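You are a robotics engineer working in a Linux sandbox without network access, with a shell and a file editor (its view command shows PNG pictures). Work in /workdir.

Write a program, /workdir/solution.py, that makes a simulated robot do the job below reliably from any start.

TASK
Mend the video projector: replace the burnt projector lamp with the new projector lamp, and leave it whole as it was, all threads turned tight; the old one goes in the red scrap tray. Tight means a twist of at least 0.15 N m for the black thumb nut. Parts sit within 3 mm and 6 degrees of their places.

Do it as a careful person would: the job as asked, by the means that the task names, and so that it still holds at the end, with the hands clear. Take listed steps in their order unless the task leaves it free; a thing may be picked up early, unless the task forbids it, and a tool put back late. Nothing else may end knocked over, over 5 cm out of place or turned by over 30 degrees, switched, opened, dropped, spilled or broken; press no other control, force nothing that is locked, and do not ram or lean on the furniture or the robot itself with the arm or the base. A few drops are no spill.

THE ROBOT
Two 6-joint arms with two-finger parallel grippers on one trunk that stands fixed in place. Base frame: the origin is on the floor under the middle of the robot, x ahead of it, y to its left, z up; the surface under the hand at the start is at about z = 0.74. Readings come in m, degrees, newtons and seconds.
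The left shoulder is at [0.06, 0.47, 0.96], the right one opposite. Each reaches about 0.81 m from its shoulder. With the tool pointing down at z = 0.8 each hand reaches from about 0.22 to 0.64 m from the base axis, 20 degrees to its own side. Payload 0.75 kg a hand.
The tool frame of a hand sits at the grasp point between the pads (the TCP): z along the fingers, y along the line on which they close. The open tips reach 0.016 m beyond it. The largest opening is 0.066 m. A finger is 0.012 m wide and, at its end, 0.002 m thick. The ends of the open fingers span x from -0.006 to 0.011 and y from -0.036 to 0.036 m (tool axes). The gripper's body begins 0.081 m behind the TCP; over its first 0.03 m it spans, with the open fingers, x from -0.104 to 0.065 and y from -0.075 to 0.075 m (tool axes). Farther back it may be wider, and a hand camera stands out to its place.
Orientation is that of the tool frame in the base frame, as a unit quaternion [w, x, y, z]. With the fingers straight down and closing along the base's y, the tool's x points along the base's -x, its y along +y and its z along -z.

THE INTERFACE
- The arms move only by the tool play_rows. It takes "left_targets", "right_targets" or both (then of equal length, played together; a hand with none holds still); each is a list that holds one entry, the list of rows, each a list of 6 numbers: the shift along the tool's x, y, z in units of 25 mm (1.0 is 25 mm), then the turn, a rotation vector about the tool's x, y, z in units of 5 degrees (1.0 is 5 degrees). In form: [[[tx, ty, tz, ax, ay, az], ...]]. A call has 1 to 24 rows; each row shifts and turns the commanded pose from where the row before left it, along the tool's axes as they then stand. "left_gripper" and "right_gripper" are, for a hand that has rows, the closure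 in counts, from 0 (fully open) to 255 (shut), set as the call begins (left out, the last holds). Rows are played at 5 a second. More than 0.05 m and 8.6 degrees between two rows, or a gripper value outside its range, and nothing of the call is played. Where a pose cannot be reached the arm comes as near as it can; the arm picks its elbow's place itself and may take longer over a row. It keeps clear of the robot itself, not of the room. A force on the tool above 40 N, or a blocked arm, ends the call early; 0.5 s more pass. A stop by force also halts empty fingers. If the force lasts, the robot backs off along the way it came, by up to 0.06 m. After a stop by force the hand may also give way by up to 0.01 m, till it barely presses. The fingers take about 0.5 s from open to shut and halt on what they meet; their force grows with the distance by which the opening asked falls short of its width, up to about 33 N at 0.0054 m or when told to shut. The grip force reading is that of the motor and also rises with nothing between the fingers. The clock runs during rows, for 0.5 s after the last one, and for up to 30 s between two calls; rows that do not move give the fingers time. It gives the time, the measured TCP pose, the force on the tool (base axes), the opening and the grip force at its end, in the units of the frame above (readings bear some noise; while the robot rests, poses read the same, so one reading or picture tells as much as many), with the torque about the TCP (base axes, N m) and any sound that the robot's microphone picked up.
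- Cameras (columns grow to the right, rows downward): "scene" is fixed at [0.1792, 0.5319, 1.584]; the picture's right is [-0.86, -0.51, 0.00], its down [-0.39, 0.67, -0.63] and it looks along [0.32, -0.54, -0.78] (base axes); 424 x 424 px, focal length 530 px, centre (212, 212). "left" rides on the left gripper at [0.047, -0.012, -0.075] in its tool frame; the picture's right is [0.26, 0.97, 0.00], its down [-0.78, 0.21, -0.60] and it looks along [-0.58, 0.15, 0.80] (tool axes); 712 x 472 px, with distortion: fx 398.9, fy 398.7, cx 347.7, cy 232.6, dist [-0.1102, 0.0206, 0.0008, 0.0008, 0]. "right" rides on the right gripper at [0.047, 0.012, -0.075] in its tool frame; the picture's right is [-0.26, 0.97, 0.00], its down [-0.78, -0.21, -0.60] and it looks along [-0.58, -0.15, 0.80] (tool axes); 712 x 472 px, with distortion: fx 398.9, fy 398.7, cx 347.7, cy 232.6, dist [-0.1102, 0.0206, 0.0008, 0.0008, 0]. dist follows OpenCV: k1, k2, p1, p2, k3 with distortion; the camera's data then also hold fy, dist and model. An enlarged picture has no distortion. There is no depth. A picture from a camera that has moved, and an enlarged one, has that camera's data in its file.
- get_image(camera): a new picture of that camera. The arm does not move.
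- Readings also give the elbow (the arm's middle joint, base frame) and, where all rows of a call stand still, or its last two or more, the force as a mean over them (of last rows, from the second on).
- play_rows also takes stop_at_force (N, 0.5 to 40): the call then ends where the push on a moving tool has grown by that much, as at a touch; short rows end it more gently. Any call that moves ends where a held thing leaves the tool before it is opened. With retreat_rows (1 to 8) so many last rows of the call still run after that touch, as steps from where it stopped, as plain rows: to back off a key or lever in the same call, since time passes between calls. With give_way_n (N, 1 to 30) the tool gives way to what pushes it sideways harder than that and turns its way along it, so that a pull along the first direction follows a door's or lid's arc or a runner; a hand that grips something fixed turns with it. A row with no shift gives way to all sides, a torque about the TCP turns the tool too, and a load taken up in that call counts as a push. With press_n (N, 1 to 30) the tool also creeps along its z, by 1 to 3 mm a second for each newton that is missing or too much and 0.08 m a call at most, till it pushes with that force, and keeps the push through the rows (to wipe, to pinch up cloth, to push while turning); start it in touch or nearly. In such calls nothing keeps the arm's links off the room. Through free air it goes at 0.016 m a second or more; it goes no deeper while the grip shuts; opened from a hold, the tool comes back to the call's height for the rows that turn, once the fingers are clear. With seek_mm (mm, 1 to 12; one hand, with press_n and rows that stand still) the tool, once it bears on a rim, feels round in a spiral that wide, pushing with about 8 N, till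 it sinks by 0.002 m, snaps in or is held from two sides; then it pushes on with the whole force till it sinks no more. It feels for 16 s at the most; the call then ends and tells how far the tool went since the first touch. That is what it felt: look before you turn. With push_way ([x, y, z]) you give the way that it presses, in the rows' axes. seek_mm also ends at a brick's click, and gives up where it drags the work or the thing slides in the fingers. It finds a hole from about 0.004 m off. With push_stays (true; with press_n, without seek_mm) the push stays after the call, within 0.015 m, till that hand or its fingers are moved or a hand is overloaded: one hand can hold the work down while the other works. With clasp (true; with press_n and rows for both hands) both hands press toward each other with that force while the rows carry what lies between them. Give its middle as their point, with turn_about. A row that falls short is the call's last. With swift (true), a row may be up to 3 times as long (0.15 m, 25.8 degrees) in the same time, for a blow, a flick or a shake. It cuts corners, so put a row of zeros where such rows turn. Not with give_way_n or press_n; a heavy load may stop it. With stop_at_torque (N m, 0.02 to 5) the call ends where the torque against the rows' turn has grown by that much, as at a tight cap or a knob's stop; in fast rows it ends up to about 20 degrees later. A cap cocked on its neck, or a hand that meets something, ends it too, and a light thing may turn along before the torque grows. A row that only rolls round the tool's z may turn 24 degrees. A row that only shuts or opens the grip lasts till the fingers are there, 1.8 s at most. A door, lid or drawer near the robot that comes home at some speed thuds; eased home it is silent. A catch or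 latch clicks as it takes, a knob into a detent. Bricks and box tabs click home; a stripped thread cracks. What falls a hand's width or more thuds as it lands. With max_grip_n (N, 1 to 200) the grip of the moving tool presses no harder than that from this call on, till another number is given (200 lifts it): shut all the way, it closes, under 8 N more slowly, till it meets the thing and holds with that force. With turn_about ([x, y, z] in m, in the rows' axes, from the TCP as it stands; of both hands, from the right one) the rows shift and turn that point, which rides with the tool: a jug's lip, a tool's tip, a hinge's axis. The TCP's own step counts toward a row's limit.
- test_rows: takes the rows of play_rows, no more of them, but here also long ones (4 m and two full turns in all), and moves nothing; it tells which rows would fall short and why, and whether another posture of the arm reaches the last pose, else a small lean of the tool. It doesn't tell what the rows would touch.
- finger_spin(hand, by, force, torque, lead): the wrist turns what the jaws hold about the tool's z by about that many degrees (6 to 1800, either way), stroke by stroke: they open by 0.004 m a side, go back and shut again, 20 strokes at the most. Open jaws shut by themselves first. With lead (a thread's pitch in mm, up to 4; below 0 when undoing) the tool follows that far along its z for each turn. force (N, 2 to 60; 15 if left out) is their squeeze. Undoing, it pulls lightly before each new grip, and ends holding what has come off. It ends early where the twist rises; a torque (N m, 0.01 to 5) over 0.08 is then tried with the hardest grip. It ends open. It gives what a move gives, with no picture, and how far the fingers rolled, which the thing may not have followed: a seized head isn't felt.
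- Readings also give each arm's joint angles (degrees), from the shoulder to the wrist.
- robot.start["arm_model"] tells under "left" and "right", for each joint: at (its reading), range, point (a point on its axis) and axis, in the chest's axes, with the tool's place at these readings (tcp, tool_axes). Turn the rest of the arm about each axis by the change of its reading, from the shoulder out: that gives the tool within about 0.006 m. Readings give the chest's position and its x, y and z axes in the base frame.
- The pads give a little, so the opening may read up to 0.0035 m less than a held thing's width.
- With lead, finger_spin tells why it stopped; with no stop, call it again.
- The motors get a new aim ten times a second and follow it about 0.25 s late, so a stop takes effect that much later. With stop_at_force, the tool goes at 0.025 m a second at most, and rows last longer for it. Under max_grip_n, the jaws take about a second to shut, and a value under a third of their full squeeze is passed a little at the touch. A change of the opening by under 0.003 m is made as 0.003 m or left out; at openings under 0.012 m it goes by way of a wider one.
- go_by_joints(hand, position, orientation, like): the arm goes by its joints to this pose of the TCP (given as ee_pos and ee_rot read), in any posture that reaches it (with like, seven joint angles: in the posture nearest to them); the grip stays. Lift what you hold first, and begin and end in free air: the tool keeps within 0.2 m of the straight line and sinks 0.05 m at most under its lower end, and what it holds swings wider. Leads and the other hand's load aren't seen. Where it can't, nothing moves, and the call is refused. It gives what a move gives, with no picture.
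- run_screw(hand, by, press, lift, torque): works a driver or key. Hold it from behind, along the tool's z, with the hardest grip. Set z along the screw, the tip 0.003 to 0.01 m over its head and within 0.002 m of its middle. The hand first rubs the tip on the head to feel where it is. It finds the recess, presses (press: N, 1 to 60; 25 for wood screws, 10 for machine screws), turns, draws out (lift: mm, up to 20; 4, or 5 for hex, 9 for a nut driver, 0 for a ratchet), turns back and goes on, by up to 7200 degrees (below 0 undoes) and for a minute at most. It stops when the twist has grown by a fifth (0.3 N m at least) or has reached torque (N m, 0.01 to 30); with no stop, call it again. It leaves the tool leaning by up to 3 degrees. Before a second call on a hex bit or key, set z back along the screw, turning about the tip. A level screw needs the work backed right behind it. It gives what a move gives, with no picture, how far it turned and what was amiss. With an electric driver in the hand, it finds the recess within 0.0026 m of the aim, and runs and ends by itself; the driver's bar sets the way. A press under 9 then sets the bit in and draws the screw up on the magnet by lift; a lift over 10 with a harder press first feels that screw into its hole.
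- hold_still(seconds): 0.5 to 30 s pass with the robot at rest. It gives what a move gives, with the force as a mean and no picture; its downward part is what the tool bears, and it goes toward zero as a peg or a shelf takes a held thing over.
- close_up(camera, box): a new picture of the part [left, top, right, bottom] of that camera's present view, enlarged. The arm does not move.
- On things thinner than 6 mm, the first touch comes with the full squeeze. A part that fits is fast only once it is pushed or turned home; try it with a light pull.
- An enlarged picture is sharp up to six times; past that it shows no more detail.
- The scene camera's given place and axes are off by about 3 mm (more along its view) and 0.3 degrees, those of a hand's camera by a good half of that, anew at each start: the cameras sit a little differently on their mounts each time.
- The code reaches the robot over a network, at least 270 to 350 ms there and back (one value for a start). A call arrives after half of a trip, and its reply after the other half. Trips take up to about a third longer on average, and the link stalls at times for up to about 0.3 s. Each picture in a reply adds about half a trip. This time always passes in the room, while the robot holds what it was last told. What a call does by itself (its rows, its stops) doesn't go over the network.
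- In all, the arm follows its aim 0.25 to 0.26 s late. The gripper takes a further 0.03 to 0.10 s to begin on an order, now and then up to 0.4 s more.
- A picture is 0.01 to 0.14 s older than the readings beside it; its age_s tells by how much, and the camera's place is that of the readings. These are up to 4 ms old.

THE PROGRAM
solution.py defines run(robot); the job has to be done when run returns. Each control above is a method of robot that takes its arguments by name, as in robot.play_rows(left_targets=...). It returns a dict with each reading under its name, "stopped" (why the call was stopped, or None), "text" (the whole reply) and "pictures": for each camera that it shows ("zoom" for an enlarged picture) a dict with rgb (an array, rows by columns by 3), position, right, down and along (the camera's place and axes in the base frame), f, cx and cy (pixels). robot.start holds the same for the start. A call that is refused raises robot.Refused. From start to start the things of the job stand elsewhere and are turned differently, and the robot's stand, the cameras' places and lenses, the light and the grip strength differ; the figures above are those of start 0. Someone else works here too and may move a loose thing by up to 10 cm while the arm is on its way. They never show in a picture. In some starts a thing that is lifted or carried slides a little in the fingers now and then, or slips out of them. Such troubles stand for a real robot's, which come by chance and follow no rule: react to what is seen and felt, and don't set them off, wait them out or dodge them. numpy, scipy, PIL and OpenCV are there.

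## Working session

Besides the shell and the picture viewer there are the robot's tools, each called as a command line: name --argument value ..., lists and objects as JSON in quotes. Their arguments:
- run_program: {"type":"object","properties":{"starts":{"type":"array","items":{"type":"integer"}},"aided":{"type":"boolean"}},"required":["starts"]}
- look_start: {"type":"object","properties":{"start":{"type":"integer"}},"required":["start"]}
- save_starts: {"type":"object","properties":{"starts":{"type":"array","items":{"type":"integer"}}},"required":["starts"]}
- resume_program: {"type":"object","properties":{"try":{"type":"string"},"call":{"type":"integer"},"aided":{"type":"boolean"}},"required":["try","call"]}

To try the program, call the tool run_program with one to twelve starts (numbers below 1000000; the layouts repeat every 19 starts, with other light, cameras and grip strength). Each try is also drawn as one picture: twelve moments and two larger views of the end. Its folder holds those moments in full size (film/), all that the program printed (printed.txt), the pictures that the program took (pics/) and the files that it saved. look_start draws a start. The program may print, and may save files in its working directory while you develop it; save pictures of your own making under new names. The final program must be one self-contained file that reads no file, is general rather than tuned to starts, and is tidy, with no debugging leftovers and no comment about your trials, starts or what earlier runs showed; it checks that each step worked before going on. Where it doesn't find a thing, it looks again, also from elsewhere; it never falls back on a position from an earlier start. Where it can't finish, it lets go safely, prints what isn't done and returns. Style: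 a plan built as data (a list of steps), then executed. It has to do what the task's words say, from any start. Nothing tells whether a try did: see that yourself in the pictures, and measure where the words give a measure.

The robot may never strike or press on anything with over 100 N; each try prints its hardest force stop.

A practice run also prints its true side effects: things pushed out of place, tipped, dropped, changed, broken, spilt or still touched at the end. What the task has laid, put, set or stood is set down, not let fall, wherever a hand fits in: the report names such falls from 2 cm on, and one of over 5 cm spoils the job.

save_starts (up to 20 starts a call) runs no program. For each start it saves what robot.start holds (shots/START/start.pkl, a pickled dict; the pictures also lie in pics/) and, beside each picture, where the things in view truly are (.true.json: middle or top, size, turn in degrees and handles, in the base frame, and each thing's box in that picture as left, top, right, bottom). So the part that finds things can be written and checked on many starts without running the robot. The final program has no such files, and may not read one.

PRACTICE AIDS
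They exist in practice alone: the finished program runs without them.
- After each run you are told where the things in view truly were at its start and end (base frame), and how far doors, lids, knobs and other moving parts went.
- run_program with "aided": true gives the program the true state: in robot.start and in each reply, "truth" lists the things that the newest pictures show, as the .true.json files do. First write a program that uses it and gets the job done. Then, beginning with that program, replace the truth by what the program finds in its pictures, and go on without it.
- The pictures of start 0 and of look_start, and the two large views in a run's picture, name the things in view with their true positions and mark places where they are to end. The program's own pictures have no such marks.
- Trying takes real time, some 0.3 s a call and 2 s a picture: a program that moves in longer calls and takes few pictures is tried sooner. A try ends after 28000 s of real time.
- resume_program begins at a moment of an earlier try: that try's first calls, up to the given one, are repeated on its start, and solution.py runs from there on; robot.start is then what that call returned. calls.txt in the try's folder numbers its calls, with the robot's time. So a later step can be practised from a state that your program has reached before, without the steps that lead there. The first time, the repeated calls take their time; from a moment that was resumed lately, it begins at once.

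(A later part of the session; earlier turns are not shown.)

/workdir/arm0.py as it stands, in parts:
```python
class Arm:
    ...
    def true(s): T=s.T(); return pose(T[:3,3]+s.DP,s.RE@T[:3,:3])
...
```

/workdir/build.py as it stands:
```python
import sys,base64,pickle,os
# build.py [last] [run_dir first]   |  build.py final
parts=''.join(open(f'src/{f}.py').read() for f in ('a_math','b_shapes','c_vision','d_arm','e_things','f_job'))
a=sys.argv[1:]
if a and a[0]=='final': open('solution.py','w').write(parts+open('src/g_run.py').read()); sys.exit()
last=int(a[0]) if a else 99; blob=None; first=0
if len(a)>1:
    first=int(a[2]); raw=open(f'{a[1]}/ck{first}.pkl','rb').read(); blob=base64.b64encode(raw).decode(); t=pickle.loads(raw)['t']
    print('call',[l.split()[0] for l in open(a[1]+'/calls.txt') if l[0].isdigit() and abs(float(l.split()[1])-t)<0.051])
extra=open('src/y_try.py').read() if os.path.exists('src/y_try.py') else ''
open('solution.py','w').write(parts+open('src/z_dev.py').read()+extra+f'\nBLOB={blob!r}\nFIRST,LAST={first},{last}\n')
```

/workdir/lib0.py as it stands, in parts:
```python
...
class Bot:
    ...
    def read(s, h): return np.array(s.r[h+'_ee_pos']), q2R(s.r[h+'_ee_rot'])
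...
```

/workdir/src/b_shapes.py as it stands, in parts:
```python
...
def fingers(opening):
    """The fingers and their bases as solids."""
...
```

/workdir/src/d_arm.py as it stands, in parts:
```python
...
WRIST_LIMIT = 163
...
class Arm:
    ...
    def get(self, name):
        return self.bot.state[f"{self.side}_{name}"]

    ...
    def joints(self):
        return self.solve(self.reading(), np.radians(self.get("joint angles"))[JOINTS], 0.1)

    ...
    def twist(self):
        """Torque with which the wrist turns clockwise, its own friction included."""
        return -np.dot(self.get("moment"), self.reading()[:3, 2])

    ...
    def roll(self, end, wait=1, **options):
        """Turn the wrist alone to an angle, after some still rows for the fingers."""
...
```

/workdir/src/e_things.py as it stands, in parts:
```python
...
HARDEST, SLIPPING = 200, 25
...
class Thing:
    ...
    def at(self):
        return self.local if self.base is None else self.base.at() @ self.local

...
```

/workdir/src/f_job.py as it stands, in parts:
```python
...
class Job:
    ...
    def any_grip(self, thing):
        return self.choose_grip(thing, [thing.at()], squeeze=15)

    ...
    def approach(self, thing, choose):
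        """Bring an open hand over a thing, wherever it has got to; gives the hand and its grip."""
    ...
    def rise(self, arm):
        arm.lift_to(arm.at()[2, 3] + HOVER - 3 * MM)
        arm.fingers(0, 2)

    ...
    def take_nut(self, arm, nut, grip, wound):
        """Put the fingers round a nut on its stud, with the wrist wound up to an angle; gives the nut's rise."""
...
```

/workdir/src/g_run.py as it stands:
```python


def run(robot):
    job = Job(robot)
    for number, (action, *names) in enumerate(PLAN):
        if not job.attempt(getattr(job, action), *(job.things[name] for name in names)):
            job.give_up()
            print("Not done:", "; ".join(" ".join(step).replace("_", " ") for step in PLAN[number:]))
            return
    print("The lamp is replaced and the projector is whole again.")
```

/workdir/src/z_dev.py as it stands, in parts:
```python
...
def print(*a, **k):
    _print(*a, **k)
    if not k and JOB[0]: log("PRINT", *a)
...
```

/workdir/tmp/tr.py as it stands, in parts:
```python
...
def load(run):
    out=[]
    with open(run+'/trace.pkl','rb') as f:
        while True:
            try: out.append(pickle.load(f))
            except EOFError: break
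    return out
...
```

```bash
cd /workdir; ls runs/021_start100 | head -20; for s in 100 102 113; do echo == $s; awk '/===== 12/{f=1} f' runs/021_start$s/log.txt | cut -c1-170 | head -90; done
```

```text
calls.txt
ck0.pkl
ck1.pkl
ck10.pkl
ck11.pkl
ck12.pkl
ck2.pkl
ck3.pkl
ck4.pkl
ck5.pkl
ck6.pkl
ck7.pkl
ck8.pkl
ck9.pkl
film
film.png
log.txt
pics
printed.txt
solution.py
== 100
 884.8 ===== 12 tighten ['right nut']
 884.8   grip right nut ('left', 12, 0)
 887.1 v082 sight l cover 0.70/89 0.71/90 OK err [9.6 2.0 2.4][-4.3 -1.5  5.9] moved [-0.3 -1.1] 0.3
 892.4 v083 sight l cover 0.86/158 0.85/157 OK err [9.6 2.0 3.3][-5.0 -2.2  5.9] moved [ 0.4 -0.6] -0.2
 892.4 v083 stands right nut 0.94/73 [-1.0 -0.6 -0.6][ 0.0 -0.0 -0.0]
 896.2   settle True 2 [-0.5 -2.8  1.6][-1.3  0.2 -0.4]
 900.9   sink 3 [-1.0 -0.2 -1.8][-0.5  0.3  0.0] F [1.3, -1.8, 1.9]
 905.5   stroke -0.91 rise 4.5 [-0.3 -0.8 -2.2] w 0.0228 M 0.07
 912.3 v084 sight l cover 0.81/138 0.81/138 OK err [9.6 2.0 3.2][-5.1 -2.1  5.9] moved [-0.1  0.7] 0.0
 912.3 v084 stands right nut 0.87/68 [-1.3 -0.5 -0.1][ 0.0 -0.0  0.0]
 918.1   sink 3 [ 0.8 -0.7 -0.1][ 0.4 -0.3  0.2] F [1.8, -1.7, 1.7]
 922.8   stroke -0.91 rise 3.5 [-2.4 -0.5 -0.5] w 0.0228 M 0.07
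 929.6 v085 sight l cover 0.84/139 0.84/139 OK err [9.6 2.0 3.2][-5.1 -2.0  5.9] moved [-0.5 -0.5] -0.2
 929.6 v085 stands right nut 0.92/72 [-1.2 -0.5  0.2][ 0.0 -0.0 -0.0]
 935.4   sink 3 [-1.0 -0.4  0.9][-0.2 -0.2 -0.2] F [0.4, -2.4, 2.1]
 940.2   stroke -0.91 rise 2.7 [-0.8  0.2  0.8] w 0.0228 M 0.06
 947.0 v086 sight l cover 0.84/142 0.85/143 OK err [9.6 2.0 3.2][-5.2 -1.9  5.9] moved [ 0.3 -0.1] 0.3
 947.0 v086 stands right nut 0.95/74 [-1.2 -0.5  0.0][ 0.0 -0.0  0.0]
 952.8   sink 3 [-1.3  0.8 -1.7][ 0.3  0.4 -0.1] F [-5.8, 5.5, 1.9]
 957.5   stroke -0.91 rise 1.8 [-0.1 -1.9 -1.2] w 0.0228 M 0.07
 964.2 v087 sight l cover 0.87/150 0.87/150 OK err [9.6 2.0 3.4][-5.2 -1.8  5.9] moved [0.2 0.0] -0.4
 964.2 v087 stands right nut 0.96/75 [-1.1 -0.5  0.1][ 0.0 -0.0 -0.0]
 969.5   sink 3 [-0.2  0.5 -1.3][ 0.0  0.6 -0.2] F [2.0, -3.5, 1.6]
 974.1   stroke -0.91 rise 1.0 [-2.2 -0.6 -0.2] w 0.0228 M 0.04
 980.8 v088 sight l cover 0.88/151 0.88/151 OK err [9.6 2.0 3.2][-5.4 -1.9  5.9] moved [-0.0  0.4] 0.1
 980.8 v088 stands right nut 0.97/76 [-1.1 -0.6  0.0][ 0.0 -0.0 -0.0]
 986.2   sink 3 [ 1.0 -0.5  1.1][-0.3 -0.3 -0.1] F [-1.5, 1.1, 1.7]
 989.5   stroke -0.45 rise 0.6 [-3.8  1.1 -1.0] w 0.0225 M 0.06
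 992.7   stroke -0.45 rise 0.2 [ 1.9 -2.1 -0.6] w 0.0228 M 0.04
 999.4 v089 sight l cover 0.85/149 0.85/149 OK err [9.6 2.0 3.2][-5.4 -1.9  5.9] moved [-0.2 -0.2] 0.1
 999.4 v089 stands right nut 0.95/74 [-1.1 -0.4 -0.4][ 0.0 -0.0  0.0]
1001.6   settle True 1 [1.3 0.6 0.1][-0.1 -0.1  1.2]
1006.1   sink 3 [ 0.2 -0.4  0.3][ 0.0  0.1 -0.0] F [0.1, 1.0, 1.7]
1009.3   stroke -0.45 rise 0.0 [-2.1  0.2 -1.4] w 0.0225 M 0.10
1012.5   stroke -0.45 rise 0.0 [ 3.6 -3.5  2.0] w 0.0225 M 0.19
1019.2 v090 sight l cover 0.87/150 0.87/150 OK err [9.6 2.0 3.2][-5.5 -2.0  5.9] moved [-0.8  0.9] -0.9
1019.2 v090 stands right nut 0.99/77 [-1.2 -0.9 -0.9][ 0.0 -0.0  0.0]
1026.1   sink 4 [-1.2 -0.7 -0.7][-0.3  0.6 -0.2] F [-2.4, 2.5, 1.9]
1029.3   stroke -0.45 rise 0.0 [-1.0  0.6  1.9] w 0.0228 M 0.10
1032.4   !! play_rows stopped in row 12 (left hand): the held thing left the tool; the commanded pose is now the measured one [] 
1032.4 PRINT Trouble: the left wrist was stopped in row 12 (left hand): the held thing left the tool; the commanded pose is now the measured one.
1037.6   grip right nut ('left', 12, 0)
1042.0 v091 sight l cover 0.85/134 0.86/135 OK err [9.6 2.0 3.2][-5.7 -1.8  5.9] moved [-0.8 -0.4] 0.5
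1047.1 v092 sight l cover 0.82/136 0.82/136 OK err [9.6 2.0 3.1][-5.6 -1.6  5.9] moved [ 0.5 -0.4] -0.6
1047.1 v092 stands right nut 0.95/74 [-1.1 -0.8 -1.0][ 0.0 -0.0  0.0]
1049.7   settle True 1 [-0.4 -0.5  1.2][ 0.2 -0.4  0.5]
1054.8   sink 3 [ 0.0 -0.5  0.9][ 0.3 -0.6 -0.4] F [0.7, -1.9, 1.9]
1057.9   !! play_rows stopped in row 10 (left hand): the held thing left the tool; the commanded pose is now the measured one [] 
1057.9 PRINT Trouble: the left wrist was stopped in row 10 (left hand): the held thing left the tool; the commanded pose is now the measured one.
1064.2   grip right nut ('left', 9, 0)
1067.1 v093 sight l cover 0.74/116 0.74/116 OK err [9.6 2.0 2.6][-5.7 -1.5  5.9] moved [-1.5  0.1] 0.8
1072.2 v094 sight l cover 0.82/146 0.82/147 OK err [9.6 2.0 2.9][-5.7 -1.6  5.9] moved [1.3 0.3] -0.7
1072.2 v094 stands right nut 0.95/74 [-1.0 -0.9  0.1][ 0.0 -0.0  0.0]
1079.9   sink 4 [-0.8 -0.6 -1.3][-0.8 -0.1  0.1] F [1.1, -1.8, 2.6]
1083.2   !! play_rows stopped in row 12 (left hand): the held thing left the tool; the commanded pose is now the measured one [] 
1083.2 PRINT Trouble: the left wrist was stopped in row 12 (left hand): the held thing left the tool; the commanded pose is now the measured one.
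1089.7   grip right nut ('left', 9, 0)
1092.1 v095 sight l cover 0.74/125 0.73/124 OK err [9.6 2.0 2.7][-5.8 -1.5  5.9] moved [-0.5 -1.7] 1.2
1097.3 v096 sight l cover 0.84/150 0.83/149 OK err [9.6 2.0 2.6][-5.8 -1.7  5.9] moved [ 0.2 -0.4] -0.9
1097.3 v096 stands right nut 0.95/74 [-1.0 -0.8 -0.2][ 0.0 -0.0 -0.0]
1102.8   settle True 3 [ 0.5 -1.5  1.4][-0.3 -0.4  0.0]
1106.3   sink 2 [-1.1  0.3  0.3][ 0.1  0.0 -0.0] F [-1.4, 2.2, 2.1]
1109.3   !! play_rows stopped in row 11 (left hand): the held thing left the tool; the commanded pose is now the measured one [] 
1109.3 PRINT Trouble: the left wrist was stopped in row 11 (left hand): the held thing left the tool; the commanded pose is now the measured one.
1121.5 PRINT Not done 12 tighten ['right nut']
== 102
 860.7 ===== 12 tighten ['right nut']
 860.7   grip right nut ('right', 0, 0)
 863.1 v078 sight r cover 0.87/199 0.87/199 OK err [4.9 8.5 1.2][ 1.4 -2.3  1.3] moved [-0.6 -0.3] 0.1
 868.5 v079 sight r cover 0.92/233 0.92/232 OK err [4.9 8.5 0.7][ 1.4 -2.5  1.3] moved [-0.1 -0.7] -0.3
 868.5 v079 stands right nut 1.00/78 [-0.4 -0.6  0.2][ 0.0 -0.0  0.0]
 871.2   settle True 1 [0.5 1.2 0.5][ 0.0 -0.0  0.6]
 876.4   sink 3 [-0.2  0.5 -0.5][ 0.1 -0.1 -0.2] F [0.9, -0.3, 2.2]
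 881.1   stroke -0.91 rise 5.3 [-0.7 -0.8 -0.9] w 0.0239 M 0.11
 888.2 v080 sight r cover 0.94/219 0.94/219 OK err [4.9 8.5 0.7][ 1.3 -2.4  1.3] moved [0.4 0.8] -0.1
 888.2 v080 stands right nut 0.99/77 [-0.5 -0.7 -0.1][ 0.0 -0.0 -0.0]
 895.2   sink 4 [-0.3 -1.0 -1.9][-0.3 -0.1 -0.4] F [-2.1, -1.7, 2.1]
 900.0   stroke -0.91 rise 4.3 [-0.7  0.7 -1.2] w 0.0224 M 0.12
 907.2 v081 sight r cover 0.94/220 0.94/220 OK err [4.9 8.5 0.8][ 1.4 -2.5  1.3] moved [-0.2 -0.1] -0.1
 907.2 v081 stands right nut 0.99/77 [-0.4 -0.6  0.2][ 0.0 -0.0  0.0]
 913.2   sink 3 [ 0.0 -0.6 -0.3][-0.5  0.2 -0.1] F [0.0, 0.5, 1.2]
 917.9   stroke -0.91 rise 3.6 [-0.5  0.6 -0.9] w 0.0222 M 0.08
 924.8 v082 sight r cover 0.95/211 0.95/211 OK err [4.9 8.5 0.7][ 1.4 -2.4  1.3] moved [-0.1  0.3] 0.1
 924.8 v082 stands right nut 1.00/78 [-0.4 -0.6 -0.0][ 0.0 -0.0 -0.0]
 930.8   sink 3 [-0.6 -0.4 -0.5][-0.1 -0.1  0.0] F [-1.4, -0.5, 2.3]
 935.6   stroke -0.91 rise 2.6 [ 0.2  0.2 -0.7] w 0.0224 M 0.08
 942.9 v083 sight r cover 0.96/216 0.96/216 OK err [4.9 8.5 0.6][ 1.4 -2.5  1.3] moved [-0.0 -0.1] -0.0
 942.9 v083 stands right nut 0.99/77 [-0.4 -0.6  0.1][ 0.0 -0.0 -0.0]
 949.2   sink 3 [-0.5 -1.4 -0.5][-0.5  0.1 -0.4] F [-1.8, -0.7, 0.3]
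 953.9   stroke -0.91 rise 1.8 [ 0.2  1.1 -0.9] w 0.0224 M 0.09
 961.0 v084 sight r cover 0.94/213 0.95/214 OK err [4.9 8.5 0.4][ 1.3 -2.4  1.3] moved [-0.1  0.1] 0.0
 961.0 v084 stands right nut 1.00/78 [-0.4 -0.7  0.1][ 0.0 -0.0 -0.0]
 967.2   sink 3 [-0.5  0.4 -0.5][-0.1  0.3  0.1] F [-0.4, -0.6, 2.0]
 972.0   stroke -0.91 rise 1.0 [ 0.4  0.0 -0.7] w 0.0224 M 0.09
 979.2 v085 sight r cover 0.95/211 0.95/211 OK err [4.9 8.5 0.6][ 1.4 -2.4  1.3] moved [ 0.3 -0.0] -0.0
 979.2 v085 stands right nut 0.99/77 [-0.4 -0.7  0.1][ 0.0 -0.0 -0.0]
 985.3   sink 3 [-0.1  0.5  0.6][ 0.3 -0.1  0.2] F [0.4, -1.1, 1.2]
 989.2   stroke -0.45 rise 0.6 [-1.5 -1.3 -2.3] w 0.0222 M 0.04
 992.6   stroke -0.45 rise 0.2 [ 1.0  0.7 -0.5] w 0.0222 M 0.21
 999.6 v086 sight r cover 0.95/212 0.96/213 OK err [4.9 8.5 0.7][ 1.4 -2.4  1.3] moved [-0.3 -0.1] -0.0
 999.6 v086 stands right nut 0.99/77 [-0.4 -0.6  0.0][ 0.0 -0.0 -0.0]
1005.5   sink 3 [ 0.9 -0.2 -0.2][-0.1  0.0 -0.3] F [0.3, 0.0, 1.6]
1009.2   !! play_rows stopped in row 12 (right hand): the held thing left the tool; the commanded pose is now the measured one [] 
1009.2 PRINT Trouble: the right wrist was stopped in row 12 (right hand): the held thing left the tool; the commanded pose is now the measured one.
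1014.5   grip right nut ('right', 0, 0)
1016.3 v087 sight r cover 0.86/197 0.86/197 OK err [4.9 8.5 1.2][ 1.3 -2.2  1.3] moved [5.1 0.5] 1.8
1021.6 v088 sight r cover 0.94/228 0.93/227 OK err [4.9 8.5 1.0][ 1.3 -2.4  1.3] moved [-0.3 -0.0] -0.2
1021.6 v088 stands right nut 0.97/76 [-0.4 -0.6  0.0][ 0.0 -0.0  0.0]
1028.1   sink 3 [-1.1 -1.3 -1.0][-0.5  0.2 -0.4] F [-2.9, -2.8, 0.9]
1031.4   !! play_rows stopped in row 12 (right hand): the held thing left the tool; the commanded pose is now the measured one [] 
1031.4 PRINT Trouble: the right wrist was stopped in row 12 (right hand): the held thing left the tool; the commanded pose is now the measured one.
1036.7   grip right nut ('right', 0, 0)
1039.3 v089 sight r cover 0.92/217 0.92/217 OK err [4.9 8.5 1.3][ 1.3 -2.2  1.3] moved [ 0.6 -0.1] 0.1
1045.3 v090 sight r cover 0.95/227 0.95/227 OK err [4.9 8.5 0.7][ 1.2 -2.4  1.3] moved [-0.3  0.1] -0.1
1045.3 v090 stands right nut 0.96/75 [-0.4 -0.6  0.1][ 0.0 -0.0  0.0]
1048.1   settle True 1 [-0.7 -0.2  1.0][-0.9 -0.1  1.0]
1053.1   sink 3 [0.2 0.8 0.6][-0.9 -0.1 -0.1] F [-0.2, 0.6, 2.4]
1056.0   !! play_rows stopped in row 11 (right hand): the held thing left the tool; the commanded pose is now the measured one [] 
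1056.0 PRINT Trouble: the right wrist was stopped in row 11 (right hand): the held thing left the tool; the commanded pose is now the measured one.
1061.5   grip right nut ('right', 0, 0)
1065.0 v091 sight r cover 0.91/204 0.91/204 OK err [4.9 8.5 1.2][ 1.3 -2.1  1.3] moved [ 0.2 -0.2] 0.1
1070.6 v092 sight r cover 0.93/220 0.92/219 OK err [4.9 8.5 0.8][ 1.3 -2.5  1.3] moved [-1.0 -0.2] -0.2
1070.6 v092 stands right nut 0.99/77 [-0.3 -0.6  0.2][ 0.0 -0.0  0.0]
1073.2   settle True 1 [-0.8 -0.9 -0.9][-0.2 -0.3  0.9]
1078.1   sink 3 [-0.2  0.3  0.6][-0.1 -0.3  0.2] F [1.1, 0.1, 2.9]
1081.3   !! play_rows stopped in row 11 (right hand): the held thing left the tool; the commanded pose is now the measured one [] 
1081.3 PRINT Trouble: the right wrist was stopped in row 11 (right hand): the held thing left the tool; the commanded pose is now the measured one.
1093.2 PRINT Not done 12 tighten ['right nut']
== 113
 925.9 ===== 12 tighten ['right nut']
 925.9   grip right nut ('right', 0, 0)
 928.2 v083 sight r cover 0.89/207 0.89/207 OK err [ 8.9 -2.1  0.1][-0.4 -0.9 -3.7] moved [-0.2 -0.1] -0.0
 933.6 v084 sight r cover 0.92/247 0.92/247 OK err [ 8.9 -2.1 -0.5][-0.4 -0.7 -3.7] moved [0.6 0.0] 0.1
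 933.6 v084 stands right nut 0.96/75 [ 0.6 -0.8 -1.0][ 0.0  0.0 -0.0]
 936.1   settle True 1 [-0.2 -1.4 -1.3][-0.0  0.1  0.2]
 940.8   sink 3 [-0.1  0.1 -0.5][0.1 0.6 0.1] F [1.3, 0.0, 2.2]
 945.5   stroke -0.91 rise 4.1 [ 0.6 -1.3 -2.1] w 0.024 M 0.08
 952.6 v085 sight r cover 0.94/207 0.94/207 OK err [ 8.9 -2.1 -0.4][-0.4 -0.9 -3.7] moved [-0.3 -0.5] -0.2
 952.6 v085 stands right nut 0.99/77 [ 0.7 -0.9 -0.0][ 0.0  0.0 -0.0]
 954.9   settle True 1 [ 1.4  0.9 -1.1][0.6 0.0 0.8]
 960.0   sink 3 [ 0.1 -0.3 -0.2][0.2 0.2 0.4] F [-0.6, -0.5, 0.6]
 964.6   stroke -0.91 rise 3.2 [ 0.0 -1.6 -0.8] w 0.0238 M 0.11
 971.6 v086 sight r cover 0.93/214 0.94/215 OK err [ 8.9 -2.1 -0.6][-0.5 -0.8 -3.7] moved [0.5 0.1] -0.2
 971.6 v086 stands right nut 0.99/77 [ 0.7 -0.8  0.0][0.0 0.0 0.0]
 977.9   sink 3 [-0.2 -0.1  0.7][-0.0  0.0 -0.2] F [2.0, 0.3, 1.4]
 982.8   stroke -0.91 rise 2.3 [ 0.0 -1.7 -1.7] w 0.0224 M 0.08
 989.5 v087 sight r cover 0.96/215 0.96/215 OK err [ 8.9 -2.1 -0.6][-0.6 -0.8 -3.7] moved [ 0.0 -0.0] -0.2
 989.5 v087 stands right nut 0.95/74 [ 0.7 -0.9  0.1][ 0.0  0.0 -0.0]
 996.9   sink 4 [-1.4 -0.5 -2.7][-0.2  0.4 -0.0] F [-2.4, -2.0, 0.6]
1001.6   stroke -0.91 rise 1.5 [ 0.1 -2.7 -0.8] w 0.0226 M 0.09
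1008.6 v088 sight r cover 0.95/203 0.95/203 OK err [ 8.9 -2.1 -0.5][-0.5 -0.8 -3.7] moved [-1.0 -0.0] 0.3
1008.6 v088 stands right nut 0.96/75 [ 0.8 -0.8  0.2][0.0 0.0 0.0]
1011.0   settle True 1 [-1.6 -0.9 -1.3][-0.3  1.0  0.9]
1017.3   sink 4 [-0.9 -0.3 -0.0][ 0.1  0.3 -0.2] F [-2.3, -2.2, -0.3]
1022.1   stroke -0.91 rise 0.7 [ 1.9 -0.3 -1.1] w 0.0224 M 0.07
1029.0 v089 sight r cover 0.95/208 0.94/207 OK err [ 8.9 -2.1  0.6][-0.4 -0.7 -3.7] moved [0.8 0.2] -0.3
1029.0 v089 stands right nut 0.96/75 [ 0.7 -0.9 -0.2][0.0 0.0 0.0]
1036.7   sink 4 [ 0.1  0.1 -0.4][ 0.0 -0.1 -0.3] F [1.5, 0.8, 1.3]
1039.9   stroke -0.45 rise 0.1 [ 0.2 -1.3 -2.4] w 0.0236 M 0.12
1043.2   stroke -0.45 rise 0.0 [ 0.8  1.2 -0.2] w 0.0224 M 0.12
1050.0 v090 sight r cover 0.95/209 0.95/209 OK err [ 8.9 -2.1 -0.5][-0.5 -0.9 -3.7] moved [ 0.3 -0.5] 0.1
1050.0 v090 stands right nut 0.97/76 [ 0.1 -0.9  0.4][0.0 0.0 0.0]
1055.9   sink 3 [-0.9  0.0 -0.7][-0.2  0.1  0.2] F [-0.7, -1.8, 1.0]
1059.2   stroke -0.45 rise 0.0 [ 1.4 -0.0 -1.1] w 0.0235 M 0.07
1062.5   stroke -0.45 rise 0.0 [1.2 4.5 0.8] w 0.0214 M 0.27
1062.5 PRINT The right nut is tight at 0.19 N m.
1067.4 ===== 13 fit ['left nut']
1067.4   grip left nut ('right', 15, 0)
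1067.4   grip left nut ('right', 15, 0)
1077.2 v091 sight r left nut 0.99/77 1.00/78 OK err [ 8.9 -2.1 -1.0][-0.5 -0.9 -3.7] moved [ 0.7 -0.6] -0.1
1079.9 v092 sight r left nut 0.99/77 0.99/77 OK err [ 8.9 -2.1 -0.3][-0.5 -0.9 -3.7] moved [-0.6  0.5] 0.0
1082.2   settle True 1 [-0.9 -0.8 -0.5][-0.4 -0.2 -0.3]
1087.1   sink 3 [ 0.1  0.1 -0.6][-0.5 -0.4 -0.2] F [-1.5, -1.0, 2.5]
1090.9 v093 load left nut 0.98/43 change [-0.4  0.2 -0.5][ 0.0 -0.0  0.0]
1099.5 v094 sight r cover 0.97/138 0.97/138 OK err [ 8.9 -2.1 -0.7][-0.5 -0.9 -3.7] moved [-2.2 -0.6] -0.0
1099.5 v094 load left nut 1.00/44 change [0.0 0.0 0.0][0.0 0.0 0.0]
1105.2   settle True 3 [ 0.6 -1.2 -1.5][ 0.2  0.3 -0.3]
1105.2 v095 load left nut 1.00/44 change [0.0 0.0 0.0][0.0 0.0 0.0]
1105.2 v095 sight r cover 0.98/158 0.98/158 OK err [ 8.9 -2.1 -0.6][-0.4 -0.9 -3.7] moved [-0.0  0.4] -0.1
1111.4   settle True 4 [-0.3  0.0 -0.5][0.6 0.4 0.0]
1121.8   sink 7 [ 0.2 -0.1  0.3][ 1.2 -0.0  0.5] F [3.2, 3.1, 9.0]
1128.4 v096 sight r cover 0.98/129 0.98/130 OK err [ 8.9 -2.1 -0.5][-0.2 -1.0 -3.7] moved [ 0.5 -0.4] 0.0
1128.4 v096 stands left nut 0.99/77 [-0.0 -0.7 -1.2][ 0.0 -0.0 -0.0]
1128.4 ===== 14 tighten ['left nut']
1128.4   grip left nut ('right', 15, 0)
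1130.7 v097 sight r cover 0.97/122 0.97/122 OK err [ 8.9 -2.1 -0.5][-0.1 -1.0 -3.7] moved [-0.3  0.2] -0.1
1135.8 v098 sight r cover 0.91/126 0.91/126 OK err [ 8.9 -2.1  0.3][ 0.3 -1.1 -3.7] moved [-0.9  0.3] -0.5
1135.8 v098 stands left nut 0.86/60 [-0.2 -0.8 -1.2][ 0.0 -0.0 -0.0]
1139.9   settle True 2 [-0.6  0.4 -1.9][ 0.0 -0.3  0.4]
1145.2   sink 3 [-0.4 -1.1 -2.6][-0.2 -0.2  0.2] F [-1.0, -0.5, 2.4]
1149.8   stroke -0.90 rise 3.9 [ 0.6  0.9 -1.1] w 0.0226 M 0.11
1158.2 v099 sight r cover 0.88/131 0.89/133 OK err [ 8.9 -2.1  0.2][ 0.2 -1.1 -3.7] moved [0.4 0.5] -0.2
1158.2 v099 stands left nut 0.85/66 [-0.2 -0.9  0.2][ 0.0 -0.0 -0.0]
1165.4   sink 4 [ 0.4  0.3 -0.3][ 0.2 -0.6 -0.0] F [1.6, 1.3, 1.5]
1170.2   stroke -0.91 rise 3.3 [-1.0 -1.4  1.8] w 0.0226 M 0.12
1177.2 v100 sight r cover 0.88/129 0.88/129 OK err [ 8.9 -2.1  0.3][ 0.3 -1.0 -3.7] moved [0.2 0.0] 0.2
1177.2 v100 stands left nut 0.83/65 [ 0.0 -1.0  0.4][ 0.0 -0.0 -0.0]
1179.6   settle True 1 [0.1 0.2 1.6][-0.1 -0.0  0.5]
1185.9   sink 4 [-1.4 -1.6 -4.3][-0.3  0.6 -0.3] F [-0.9, -0.8, 1.7]
1190.5   stroke -0.91 rise 2.8 [ 0.6  0.2 -0.6] w 0.0226 M 0.11
1197.6 v101 sight r cover 0.92/131 0.92/131 OK err [ 8.9 -2.1 -0.0][ 0.3 -1.0 -3.7] moved [-0.3 -0.1] -0.1
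1197.6 v101 stands left nut 0.82/64 [-0.2 -1.0 -0.6][ 0.0 -0.0 -0.0]
1201.6   sink 2 [-0.6 -0.2 -0.1][-0.1  0.2  0.2] F [5.2, 4.9, 0.8]
1206.5   stroke -0.91 rise 1.3 [-0.6 -1.8  0.7] w 0.0226 M 0.10
1213.5 v102 sight r cover 0.90/128 0.90/128 OK err [ 8.9 -2.1  0.2][ 0.2 -1.0 -3.7] moved [1.0 1.0] 0.1
1213.5 v102 stands left nut 0.81/63 [-0.2 -0.9  0.2][ 0.0 -0.0  0.0]
1220.7   sink 4 [-0.2 -0.2  0.2][ 0.4 -0.2  0.2] F [-5.1, -4.2, 0.4]
1224.1   stroke -0.45 rise 1.1 [-2.4 -3.2 -2.4] w 0.0226 M 0.11
1227.5   stroke -0.45 rise 0.7 [ 2.4  2.5 -0.6] w 0.0226 M 0.05
1234.5 v103 sight r cover 0.87/124 0.87/124 OK err [ 8.9 -2.1  0.1][ 0.3 -1.0 -3.7] moved [-1.4 -1.6] 0.1
1234.5 v103 stands left nut 0.82/64 [-0.1 -0.9 -0.2][ 0.0 -0.0  0.0]
1238.7   settle True 2 [ 0.2 -1.1 -2.1][-1.0  0.9  0.0]
1243.5   sink 3 [ 1.3  1.0 -0.1][-0.2  0.3  0.2] F [2.5, 1.8, 1.2]
1246.8   stroke -0.45 rise 0.1 [-2.5 -2.7 -1.3] w 0.0226 M 0.15
1250.1   stroke -0.45 rise 0.0 [2.1 2.4 0.9] w 0.0226 M 0.09
1256.9 v104 sight r cover 0.89/118 0.89/118 OK err [ 8.9 -2.1  0.4][ 0.4 -1.0 -3.7] moved [-0.2  0.0] -0.4
1256.9 v104 stands left nut 0.79/62 [-0.2 -0.9 -0.6][ 0.0 -0.0 -0.0]
1259.4   settle True 1 [0.4 0.2 3.0][-0.1 -0.1  0.4]
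1265.6   sink 4 [-0.6 -0.1 -1.3][ 0.3 -0.4  0.2] F [1.5, 2.0, 2.3]
```

```bash
cd /workdir && python3 - <<'E'
import pickle,glob,numpy as np
for r in sorted(glob.glob('runs/021_start*')):
    f=open(r+'/trace.pkl','rb'); T=[]
    while True:
        try: T.append(pickle.load(f))
        except EOFError: break
    L=[l for l in open(r+'/trace.txt')]
    log=open(r+'/log.txt').read().split('\n')
    t12=[float(l.split()[0]) for l in log if '===== 12' in l][0]
    out=[]
    for t,l in zip(T,L):
        if t['t']>t12 and t['who'][:2]==['roll','stroke']:
            out.append(f"{l.split('M')[-1].strip()}{'!' if t['stop'] else ''}/{np.degrees(t['aim']-t['at'])[5]:.1f}")
    print(r[-3:],' '.join(out))
E
grep -n "" runs/021_start102/calls.txt | sed -n 500,530p | cut -c1-260
```

```text
100 0.07/-0.9 0.07/-1.0 0.06/-0.6 0.07/-1.0 0.04/-0.9 0.06/-0.9 0.04/-1.0 0.10/-1.1 0.19/-1.0 0.10/-0.7 -0.00!/-0.1 -0.06!/-1.3 -0.06!/-0.1 0.02!/-0.5
101 0.15/0.4 0.07/0.8 0.10/0.9 0.10/1.1 0.08/0.9 0.00/0.7 0.09/1.2 0.10/0.8 0.39/1.4 0.09/1.0 0.08/1.0 0.06/0.9 0.09/0.8 0.13/1.0 0.08/0.9 0.11/0.9 0.11/0.7 0.13/0.4 0.23/0.9 -0.05!/0.0 -0.07!/0.7 -0.07!/0.4 -0.08!/0.5
102 0.11/0.6 0.12/0.8 0.08/0.8 0.08/0.8 0.09/1.0 0.09/1.2 0.04/0.7 0.21/1.1 -0.05!/0.5 -0.04!/0.5 -0.04!/0.1 -0.06!/1.7
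104 0.07/1.2 0.09/1.4 0.09/1.4 0.11/1.2 0.05/1.3 0.06/1.2 0.11/1.3 0.10/0.7 0.16/1.3 -0.06!/0.2 -0.04!/0.3 -0.07!/0.4 -0.08!/-0.2
105 0.04/0.7 0.06/1.1 0.06/1.1 0.11/1.1 0.10/1.2 0.07/1.0 0.10/1.2 0.08/0.6 0.08/1.2 0.09/0.8 -0.12!/0.4 -0.06!/0.2 0.28/0.6 -0.03!/0.2 -0.01!/-0.2
106 0.11/0.5 0.08/0.8 0.07/0.7 0.11/0.3 0.08/0.7 0.09/0.4 0.08/0.4 0.28/0.6 0.07/-0.6 0.07/-0.5 0.07/-0.2 0.08/-0.5 0.07/-0.6 0.03/-0.5 0.09/-0.2 0.11/-0.4 0.29/-1.2
108 0.08/0.5 0.07/0.1 0.09/0.4 0.07/0.3 0.11/0.1 0.11/0.6 0.04/0.3 0.24/0.6 0.28/0.0 0.08/0.5 0.06/0.7 0.10/0.4 0.07/0.5 0.08/0.3 0.05/0.6 0.04/0.4 0.10/0.4 0.15/-0.0 -0.01!/-0.1 -0.01!/0.1 -0.00!/0.3 -0.05!/0.0
109 0.10/0.7 0.08/0.8 0.08/0.6 0.04/0.9 0.08/0.7 0.10/0.9 0.08/0.7 0.10/1.2 0.30/1.2 0.06/-0.0 0.07/-0.0 0.13/-0.1 0.11/-0.3 0.06/-0.1 0.06/-0.2 0.12/-0.4 0.33/-0.4
113 0.08/0.7 0.11/0.7 0.08/0.5 0.09/0.1 0.07/0.4 0.12/0.4 0.12/0.3 0.07/0.4 0.27/0.6 0.11/0.2 0.12/-0.5 0.11/0.4 0.10/-0.0 0.11/0.5 0.05/-0.1 0.15/0.2 0.09/0.3 0.02!/-0.6 0.40/1.8
114 0.07/0.6 0.06/0.5 0.08/0.2 0.07/0.2 0.01/0.7 0.09/0.4 0.09/0.3 0.31/0.8 0.05/-0.4 0.09/-1.0 0.07/-1.0 0.09/-1.1 0.10/-0.9 0.12/-1.3 0.10/-1.3 0.09/-0.9 0.10/-0.8 0.17/-1.0 -0.08!/-0.3 0.04!/0.0 -0.03!/-0.3 -0.03!/-0.2
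115 0.09/0.7 0.09/1.2 0.10/1.1 0.17/1.1 0.06/1.2 0.09/1.1 0.09/0.9 0.08/1.1 0.32/0.7 0.09/-0.5 0.08/-0.8 0.13/-0.4 0.10/-0.5 0.12/-0.7 0.15/-0.6 0.13/-0.9 0.09/-0.3 0.09/-0.5 0.21/-0.6 -0.10!/0.3 -0.21!/-0.5 -0.01!/-1.6 0.02!/-0.5
117 0.13/1.1 0.11/1.5 0.10/1.3 0.12/1.4 0.07/1.3 0.09/1.5 0.07/1.5 0.10/1.0 0.20/1.0 0.16/1.5 -0.06!/0.2 0.28/1.6 -0.00!/0.3 -0.00!/0.4 -0.02!/0.4
500:500 964.2 s play_rows
501:501 965.8 s play_rows
502:502 967.2 s play_rows
503:503 972.0 s play_rows
504:504 973.6 s play_rows
505:505 975.3 s play_rows
506:506 979.2 s play_rows
507:507 979.7 s get_image
508:508 982.3 s play_rows
509:509 983.8 s play_rows
510:510 985.3 s play_rows
511:511 989.2 s play_rows
512:512 992.6 s play_rows
513:513 994.0 s play_rows
514:514 995.7 s play_rows
515:515 999.6 s play_rows
516:516 1000.0 s get_image
517:517 1002.5 s play_rows
518:518 1004.2 s play_rows
519:519 1005.5 s play_rows
520:520 1009.2 s play_rows
521:521 1010.9 s play_rows
522:522 1013.0 s play_rows
523:523 1014.5 s play_rows
524:524 1016.3 s play_rows
525:525 1016.7 s get_image
526:526 1019.0 s play_rows
527:527 1021.6 s play_rows
528:528 1022.1 s get_image
529:529 1024.9 s play_rows
530:530 1026.5 s play_rows
```

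```bash
cd /workdir && cat > src/y_try.py <<'E'

def truth_yaw(self, arm, nut):
    r = self.robot.get_image(camera=arm.side)
    c = [t for t in r["truth"] if "thumb nut" in str(t.get("name"))]
    if not c: return str(r["truth"])[:200]
    t = min(c, key=lambda t: np.linalg.norm(np.array(t["middle"])[:2] - nut.at()[:2, 3]))
    return {k: v for k, v in t.items() if k in ("middle", "turn", "turned", "turn_deg")} or t
def probe(self, nut):
    arm, grip = self.approach(nut, lambda: self.any_grip(nut))
    def seg(end, force, wait=0, pic=True):
        try: arm.roll(end, wait, closure=255, max_grip_n=force); s = ""
        except Trouble as t: s = "STOP"
        log(f"  seg {end:5.0f} at {np.degrees(arm.joints()[5])*arm.roll_sign:6.1f} M {arm.twist():5.2f} w {arm.get('grip_width')*1e3:.1f} g {arm.get('grasp_force')}", s, truth_yaw(self, arm, nut) if pic else "")
    self.take_nut(arm, nut, grip, WRIST_LIMIT)
    log(truth_yaw(self, arm, nut))
    seg(163, HARDEST, 5)
    for e in (153, 143, 133, 113, 93, 63, 23, -37): seg(e, HARDEST, pic=e in (143, 93, -37))
    arm.fingers(nut.closure, 2)
    self.take_nut(arm, nut, grip, -WRIST_LIMIT)
    seg(-163, SLIPPING, 5)
    for i, e in enumerate(range(-83, 164, 15)): seg(e, SLIPPING, pic=i % 2 == 0)
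    arm.fingers(nut.closure, 2)
    self.take_nut(arm, nut, grip, -WRIST_LIMIT)
    seg(-163, SLIPPING, 5)
    for i, e in enumerate(range(-148, -50, 15)): seg(e, SLIPPING, pic=i % 3 == 0)
    arm.fingers(nut.closure, 2)
    self.rise(arm)
Job.probe = probe
PLAN = [("survey",), ("probe", "right nut"), ("probe", "left nut")]
E
python3 build.py; python3 -c "
import json,glob
print(json.dumps(json.load(open(glob.glob('shots/0/pics/*scene*.true.json')[0])))[:700])"; grep -il "crack\|thud" runs/021_*/log.txt; grep -h '!!' runs/021_*/log.txt | grep -v "held thing" | cut -c1-200 | head
```

```text
{"time_s": 0.0, "things": [{"name": "new projector lamp", "centre": [0.446, 0.273, 0.786], "size": [0.058, 0.07, 0.067], "yaw": 65.0, "tilt": 0, "foot_top_z": [0.752, 0.819], "box": [121, 326, 177, 392]}, {"name": "grey lamp cover", "centre": [0.447, -0.035, 0.848], "size": [0.144, 0.096, 0.036], "yaw": -90.0, "tilt": 0, "foot_top_z": [0.83, 0.866], "box": [199, 168, 282, 248]}, {"name": "black thumb nut", "centre": [0.447, 0.021, 0.858], "size": [0.025, 0.025, 0.014], "yaw": -90.0, "tilt": 0, "foot_top_z": [0.851, 0.865], "box": [219, 213, 234, 228]}, {"name": "black thumb nut", "centre": [0.447, -0.091, 0.858], "size": [0.025, 0.025, 0.014], "yaw": -90.0, "tilt": 0, "foot_top_z": [0.851, 0
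```

```bash
cd /workdir && sed -i 's/t\["middle"\]/t["centre"]/; s/("middle", "turn", "turned", "turn_deg")/("yaw", "centre")/' src/y_try.py && python3 build.py
```

```text
(no output)
```

run_program --starts '[100,102,113]' --aided true

```text
start 100: the program ran to its end; ended at 263 s after 184 calls; force stops 0; side effects: none; picture: runs/022_start100/film.png
truly, at the start (base frame, m): new projector lamp middle [0.438, 0.373, 0.786], turned -9.0 degrees; grey lamp cover middle [0.447, 0.065, 0.848], turned -90.0 degrees; black thumb nut middle [0.447, 0.121, 0.858], turned -90.0 degrees; black thumb nut middle [0.447, 0.009, 0.858], turned -90.0 degrees; red scrap tray top [0.497, -0.125, 0.756], turned 90.0 degrees; blue screen spray middle [0.272, -0.24, 0.795], turned -90.0 degrees; video projector middle [0.439, 0.12, 0.807], turned -90.0 degrees; red scrap tray middle [0.497, -0.125, 0.766], turned -90.0 degrees; yellow swab tube middle [0.268, -0.298, 0.78], turned -90.0 degrees; purple screen cloth middle [0.413, -0.3, 0.759], its own corners [[0.345, -0.21, 0.759], [0.418, -0.292, 0.741], [0.466, -0.346, 0.741], [0.441, -0.197, 0.74]], 24% lying open; green polish jar middle [0.272, 0.462, 0.769], turned -90.0 degrees; blue job board middle [0.507, 0.11, 0.746], turned -90.0 degrees; orange dust blower middle [0.582, -0.255, 0.792], turned -90.0 degrees; red screen brush middle [0.268, 0.522, 0.785], turned -90.0 degrees; projector leaflet middle [0.682, 0.11, 0.885], turned -90.0 degrees; screen care caddy middle [0.452, 0.535, 0.755], turned -90.0 degrees
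truly, at the end (base frame, m): new projector lamp middle [0.438, 0.373, 0.786], turned -9.0 degrees; grey lamp cover middle [0.446, 0.065, 0.848], turned -90.0 degrees; black thumb nut middle [0.446, 0.121, 0.858], turned -120.0 degrees; black thumb nut middle [0.446, 0.009, 0.858], turned -146.0 degrees; red scrap tray top [0.497, -0.125, 0.756], turned 90.0 degrees; video projector middle [0.438, 0.12, 0.807], turned -90.0 degrees; blue job board middle [0.507, 0.11, 0.746], turned -90.0 degrees; projector leaflet middle [0.682, 0.11, 0.885], turned -90.0 degrees; yellow swab tube middle [0.268, -0.298, 0.78], turned -90.0 degrees; red scrap tray middle [0.497, -0.125, 0.766], turned -90.0 degrees; purple screen cloth middle [0.413, -0.3, 0.759], its own corners [[0.345, -0.21, 0.759], [0.418, -0.292, 0.741], [0.466, -0.346, 0.741], [0.441, -0.197, 0.74]], 24% lying open; blue screen spray middle [0.272, -0.24, 0.795], turned -90.0 degrees; orange dust blower middle [0.582, -0.255, 0.792], turned -90.0 degrees; screen care caddy middle [0.452, 0.535, 0.755], turned -90.0 degrees
Trouble: the right nut isn't where it was.

start 102: the program ran to its end; ended at 250 s after 169 calls; force stops 0; side effects: none; picture: runs/022_start102/film.png
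truly, at the start (base frame, m): new projector lamp middle [0.439, 0.115, 0.786], turned -14.0 degrees; grey lamp cover middle [0.447, -0.135, 0.848], turned -90.0 degrees; black thumb nut middle [0.447, -0.079, 0.858], turned -90.0 degrees; black thumb nut middle [0.447, -0.191, 0.858], turned -90.0 degrees; red scrap tray top [0.497, -0.325, 0.756], turned 90.0 degrees; red scrap tray middle [0.497, -0.325, 0.766], turned -90.0 degrees; video projector middle [0.439, -0.08, 0.807], turned -90.0 degrees; blue screen spray middle [0.272, -0.44, 0.795], turned -90.0 degrees; purple screen cloth middle [0.413, -0.5, 0.759], its own corners [[0.345, -0.41, 0.759], [0.418, -0.492, 0.741], [0.466, -0.546, 0.741], [0.441, -0.397, 0.74]], 24% lying open; blue job board middle [0.507, -0.09, 0.746], turned -90.0 degrees; projector leaflet middle [0.682, -0.09, 0.885], turned -90.0 degrees; green polish jar middle [0.272, 0.262, 0.769], turned -90.0 degrees; red screen brush middle [0.268, 0.322, 0.785], turned -90.0 degrees
truly, at the end (base frame, m): new projector lamp middle [0.439, 0.115, 0.786], turned -14.0 degrees; grey lamp cover middle [0.442, -0.14, 0.848], turned -91.0 degrees; black thumb nut middle [0.443, -0.084, 0.858], turned -122.0 degrees; black thumb nut middle [0.442, -0.196, 0.858], turned -121.0 degrees; red scrap tray top [0.497, -0.325, 0.756], turned 90.0 degrees; video projector middle [0.435, -0.085, 0.807], turned -91.0 degrees; blue job board middle [0.507, -0.09, 0.746], turned -90.0 degrees; projector leaflet middle [0.682, -0.09, 0.885], turned -90.0 degrees; red screen brush middle [0.268, 0.322, 0.785], turned -90.0 degrees; red scrap tray middle [0.497, -0.325, 0.766], turned -90.0 degrees; grey replacement remote middle [0.337, 0.555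, 0.749], turned 2.0 degrees; green polish jar middle [0.272, 0.262, 0.769], turned -90.0 degrees; screen care caddy middle [0.452, 0.335, 0.755], turned -90.0 degrees; caddy leaflet middle [0.697, 0.44, 0.873], turned -90.0 degrees; orange dust blower middle [0.582, -0.455, 0.792], turned -90.0 degrees; purple screen cloth middle [0.413, -0.5, 0.759], its own corners [[0.345, -0.41, 0.759], [0.418, -0.492, 0.741], [0.466, -0.546, 0.741], [0.441, -0.397, 0.74]], 24% lying open

start 113: the program ran to its end; ended at 246 s after 173 calls; force stops 0; side effects: none; picture: runs/022_start113/film.png
truly, at the start (base frame, m): new projector lamp middle [0.508, 0.206, 0.786], turned 22.0 degrees; grey lamp cover middle [0.497, -0.085, 0.848], turned -90.0 degrees; black thumb nut middle [0.497, -0.029, 0.858], turned -90.0 degrees; black thumb nut middle [0.497, -0.141, 0.858], turned -90.0 degrees; red scrap tray top [0.547, -0.275, 0.756], turned 90.0 degrees; video projector middle [0.489, -0.03, 0.807], turned -90.0 degrees; blue screen spray middle [0.322, -0.39, 0.795], turned -90.0 degrees; green polish jar middle [0.322, 0.312, 0.769], turned -90.0 degrees; yellow swab tube middle [0.318, -0.448, 0.78], turned -90.0 degrees; red scrap tray middle [0.547, -0.275, 0.766], turned -90.0 degrees; purple screen cloth middle [0.463, -0.45, 0.759], its own corners [[0.395, -0.36, 0.759], [0.468, -0.442, 0.741], [0.516, -0.496, 0.741], [0.491, -0.347, 0.74]], 24% lying open; red screen brush middle [0.318, 0.372, 0.785], turned -90.0 degrees; blue job board middle [0.557, -0.04, 0.746], turned -90.0 degrees; orange dust blower middle [0.632, -0.405, 0.792], turned -90.0 degrees; screen care caddy middle [0.502, 0.385, 0.755], turned -90.0 degrees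; projector leaflet middle [0.732, -0.04, 0.885], turned -90.0 degrees
truly, at the end (base frame, m): new projector lamp middle [0.508, 0.206, 0.786], turned 22.0 degrees; grey lamp cover middle [0.493, -0.088, 0.848], turned -92.0 degrees; black thumb nut middle [0.494, -0.032, 0.858], turned -121.0 degrees; black thumb nut middle [0.491, -0.144, 0.858], turned -129.0 degrees; video projector middle [0.486, -0.033, 0.807], turned -92.0 degrees; blue job board middle [0.557, -0.04, 0.746], turned -90.0 degrees; projector leaflet middle [0.732, -0.04, 0.885], turned -90.0 degrees; red screen brush middle [0.318, 0.372, 0.785], turned -90.0 degrees; green polish jar middle [0.322, 0.312, 0.769], turned -90.0 degrees; red scrap tray middle [0.547, -0.275, 0.766], turned -90.0 degrees; grey replacement remote middle [0.387, 0.605, 0.749], turned 2.0 degrees; screen care caddy middle [0.502, 0.385, 0.755], turned -90.0 degrees; blue screen spray middle [0.322, -0.39, 0.795], turned -90.0 degrees; red tape gun middle [0.461, 0.71, 0.769], turned 0.0 degrees; purple screen cloth middle [0.463, -0.45, 0.759], its own corners [[0.395, -0.36, 0.759], [0.468, -0.442, 0.741], [0.516, -0.496, 0.741], [0.491, -0.347, 0.74]], 24% lying open
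```

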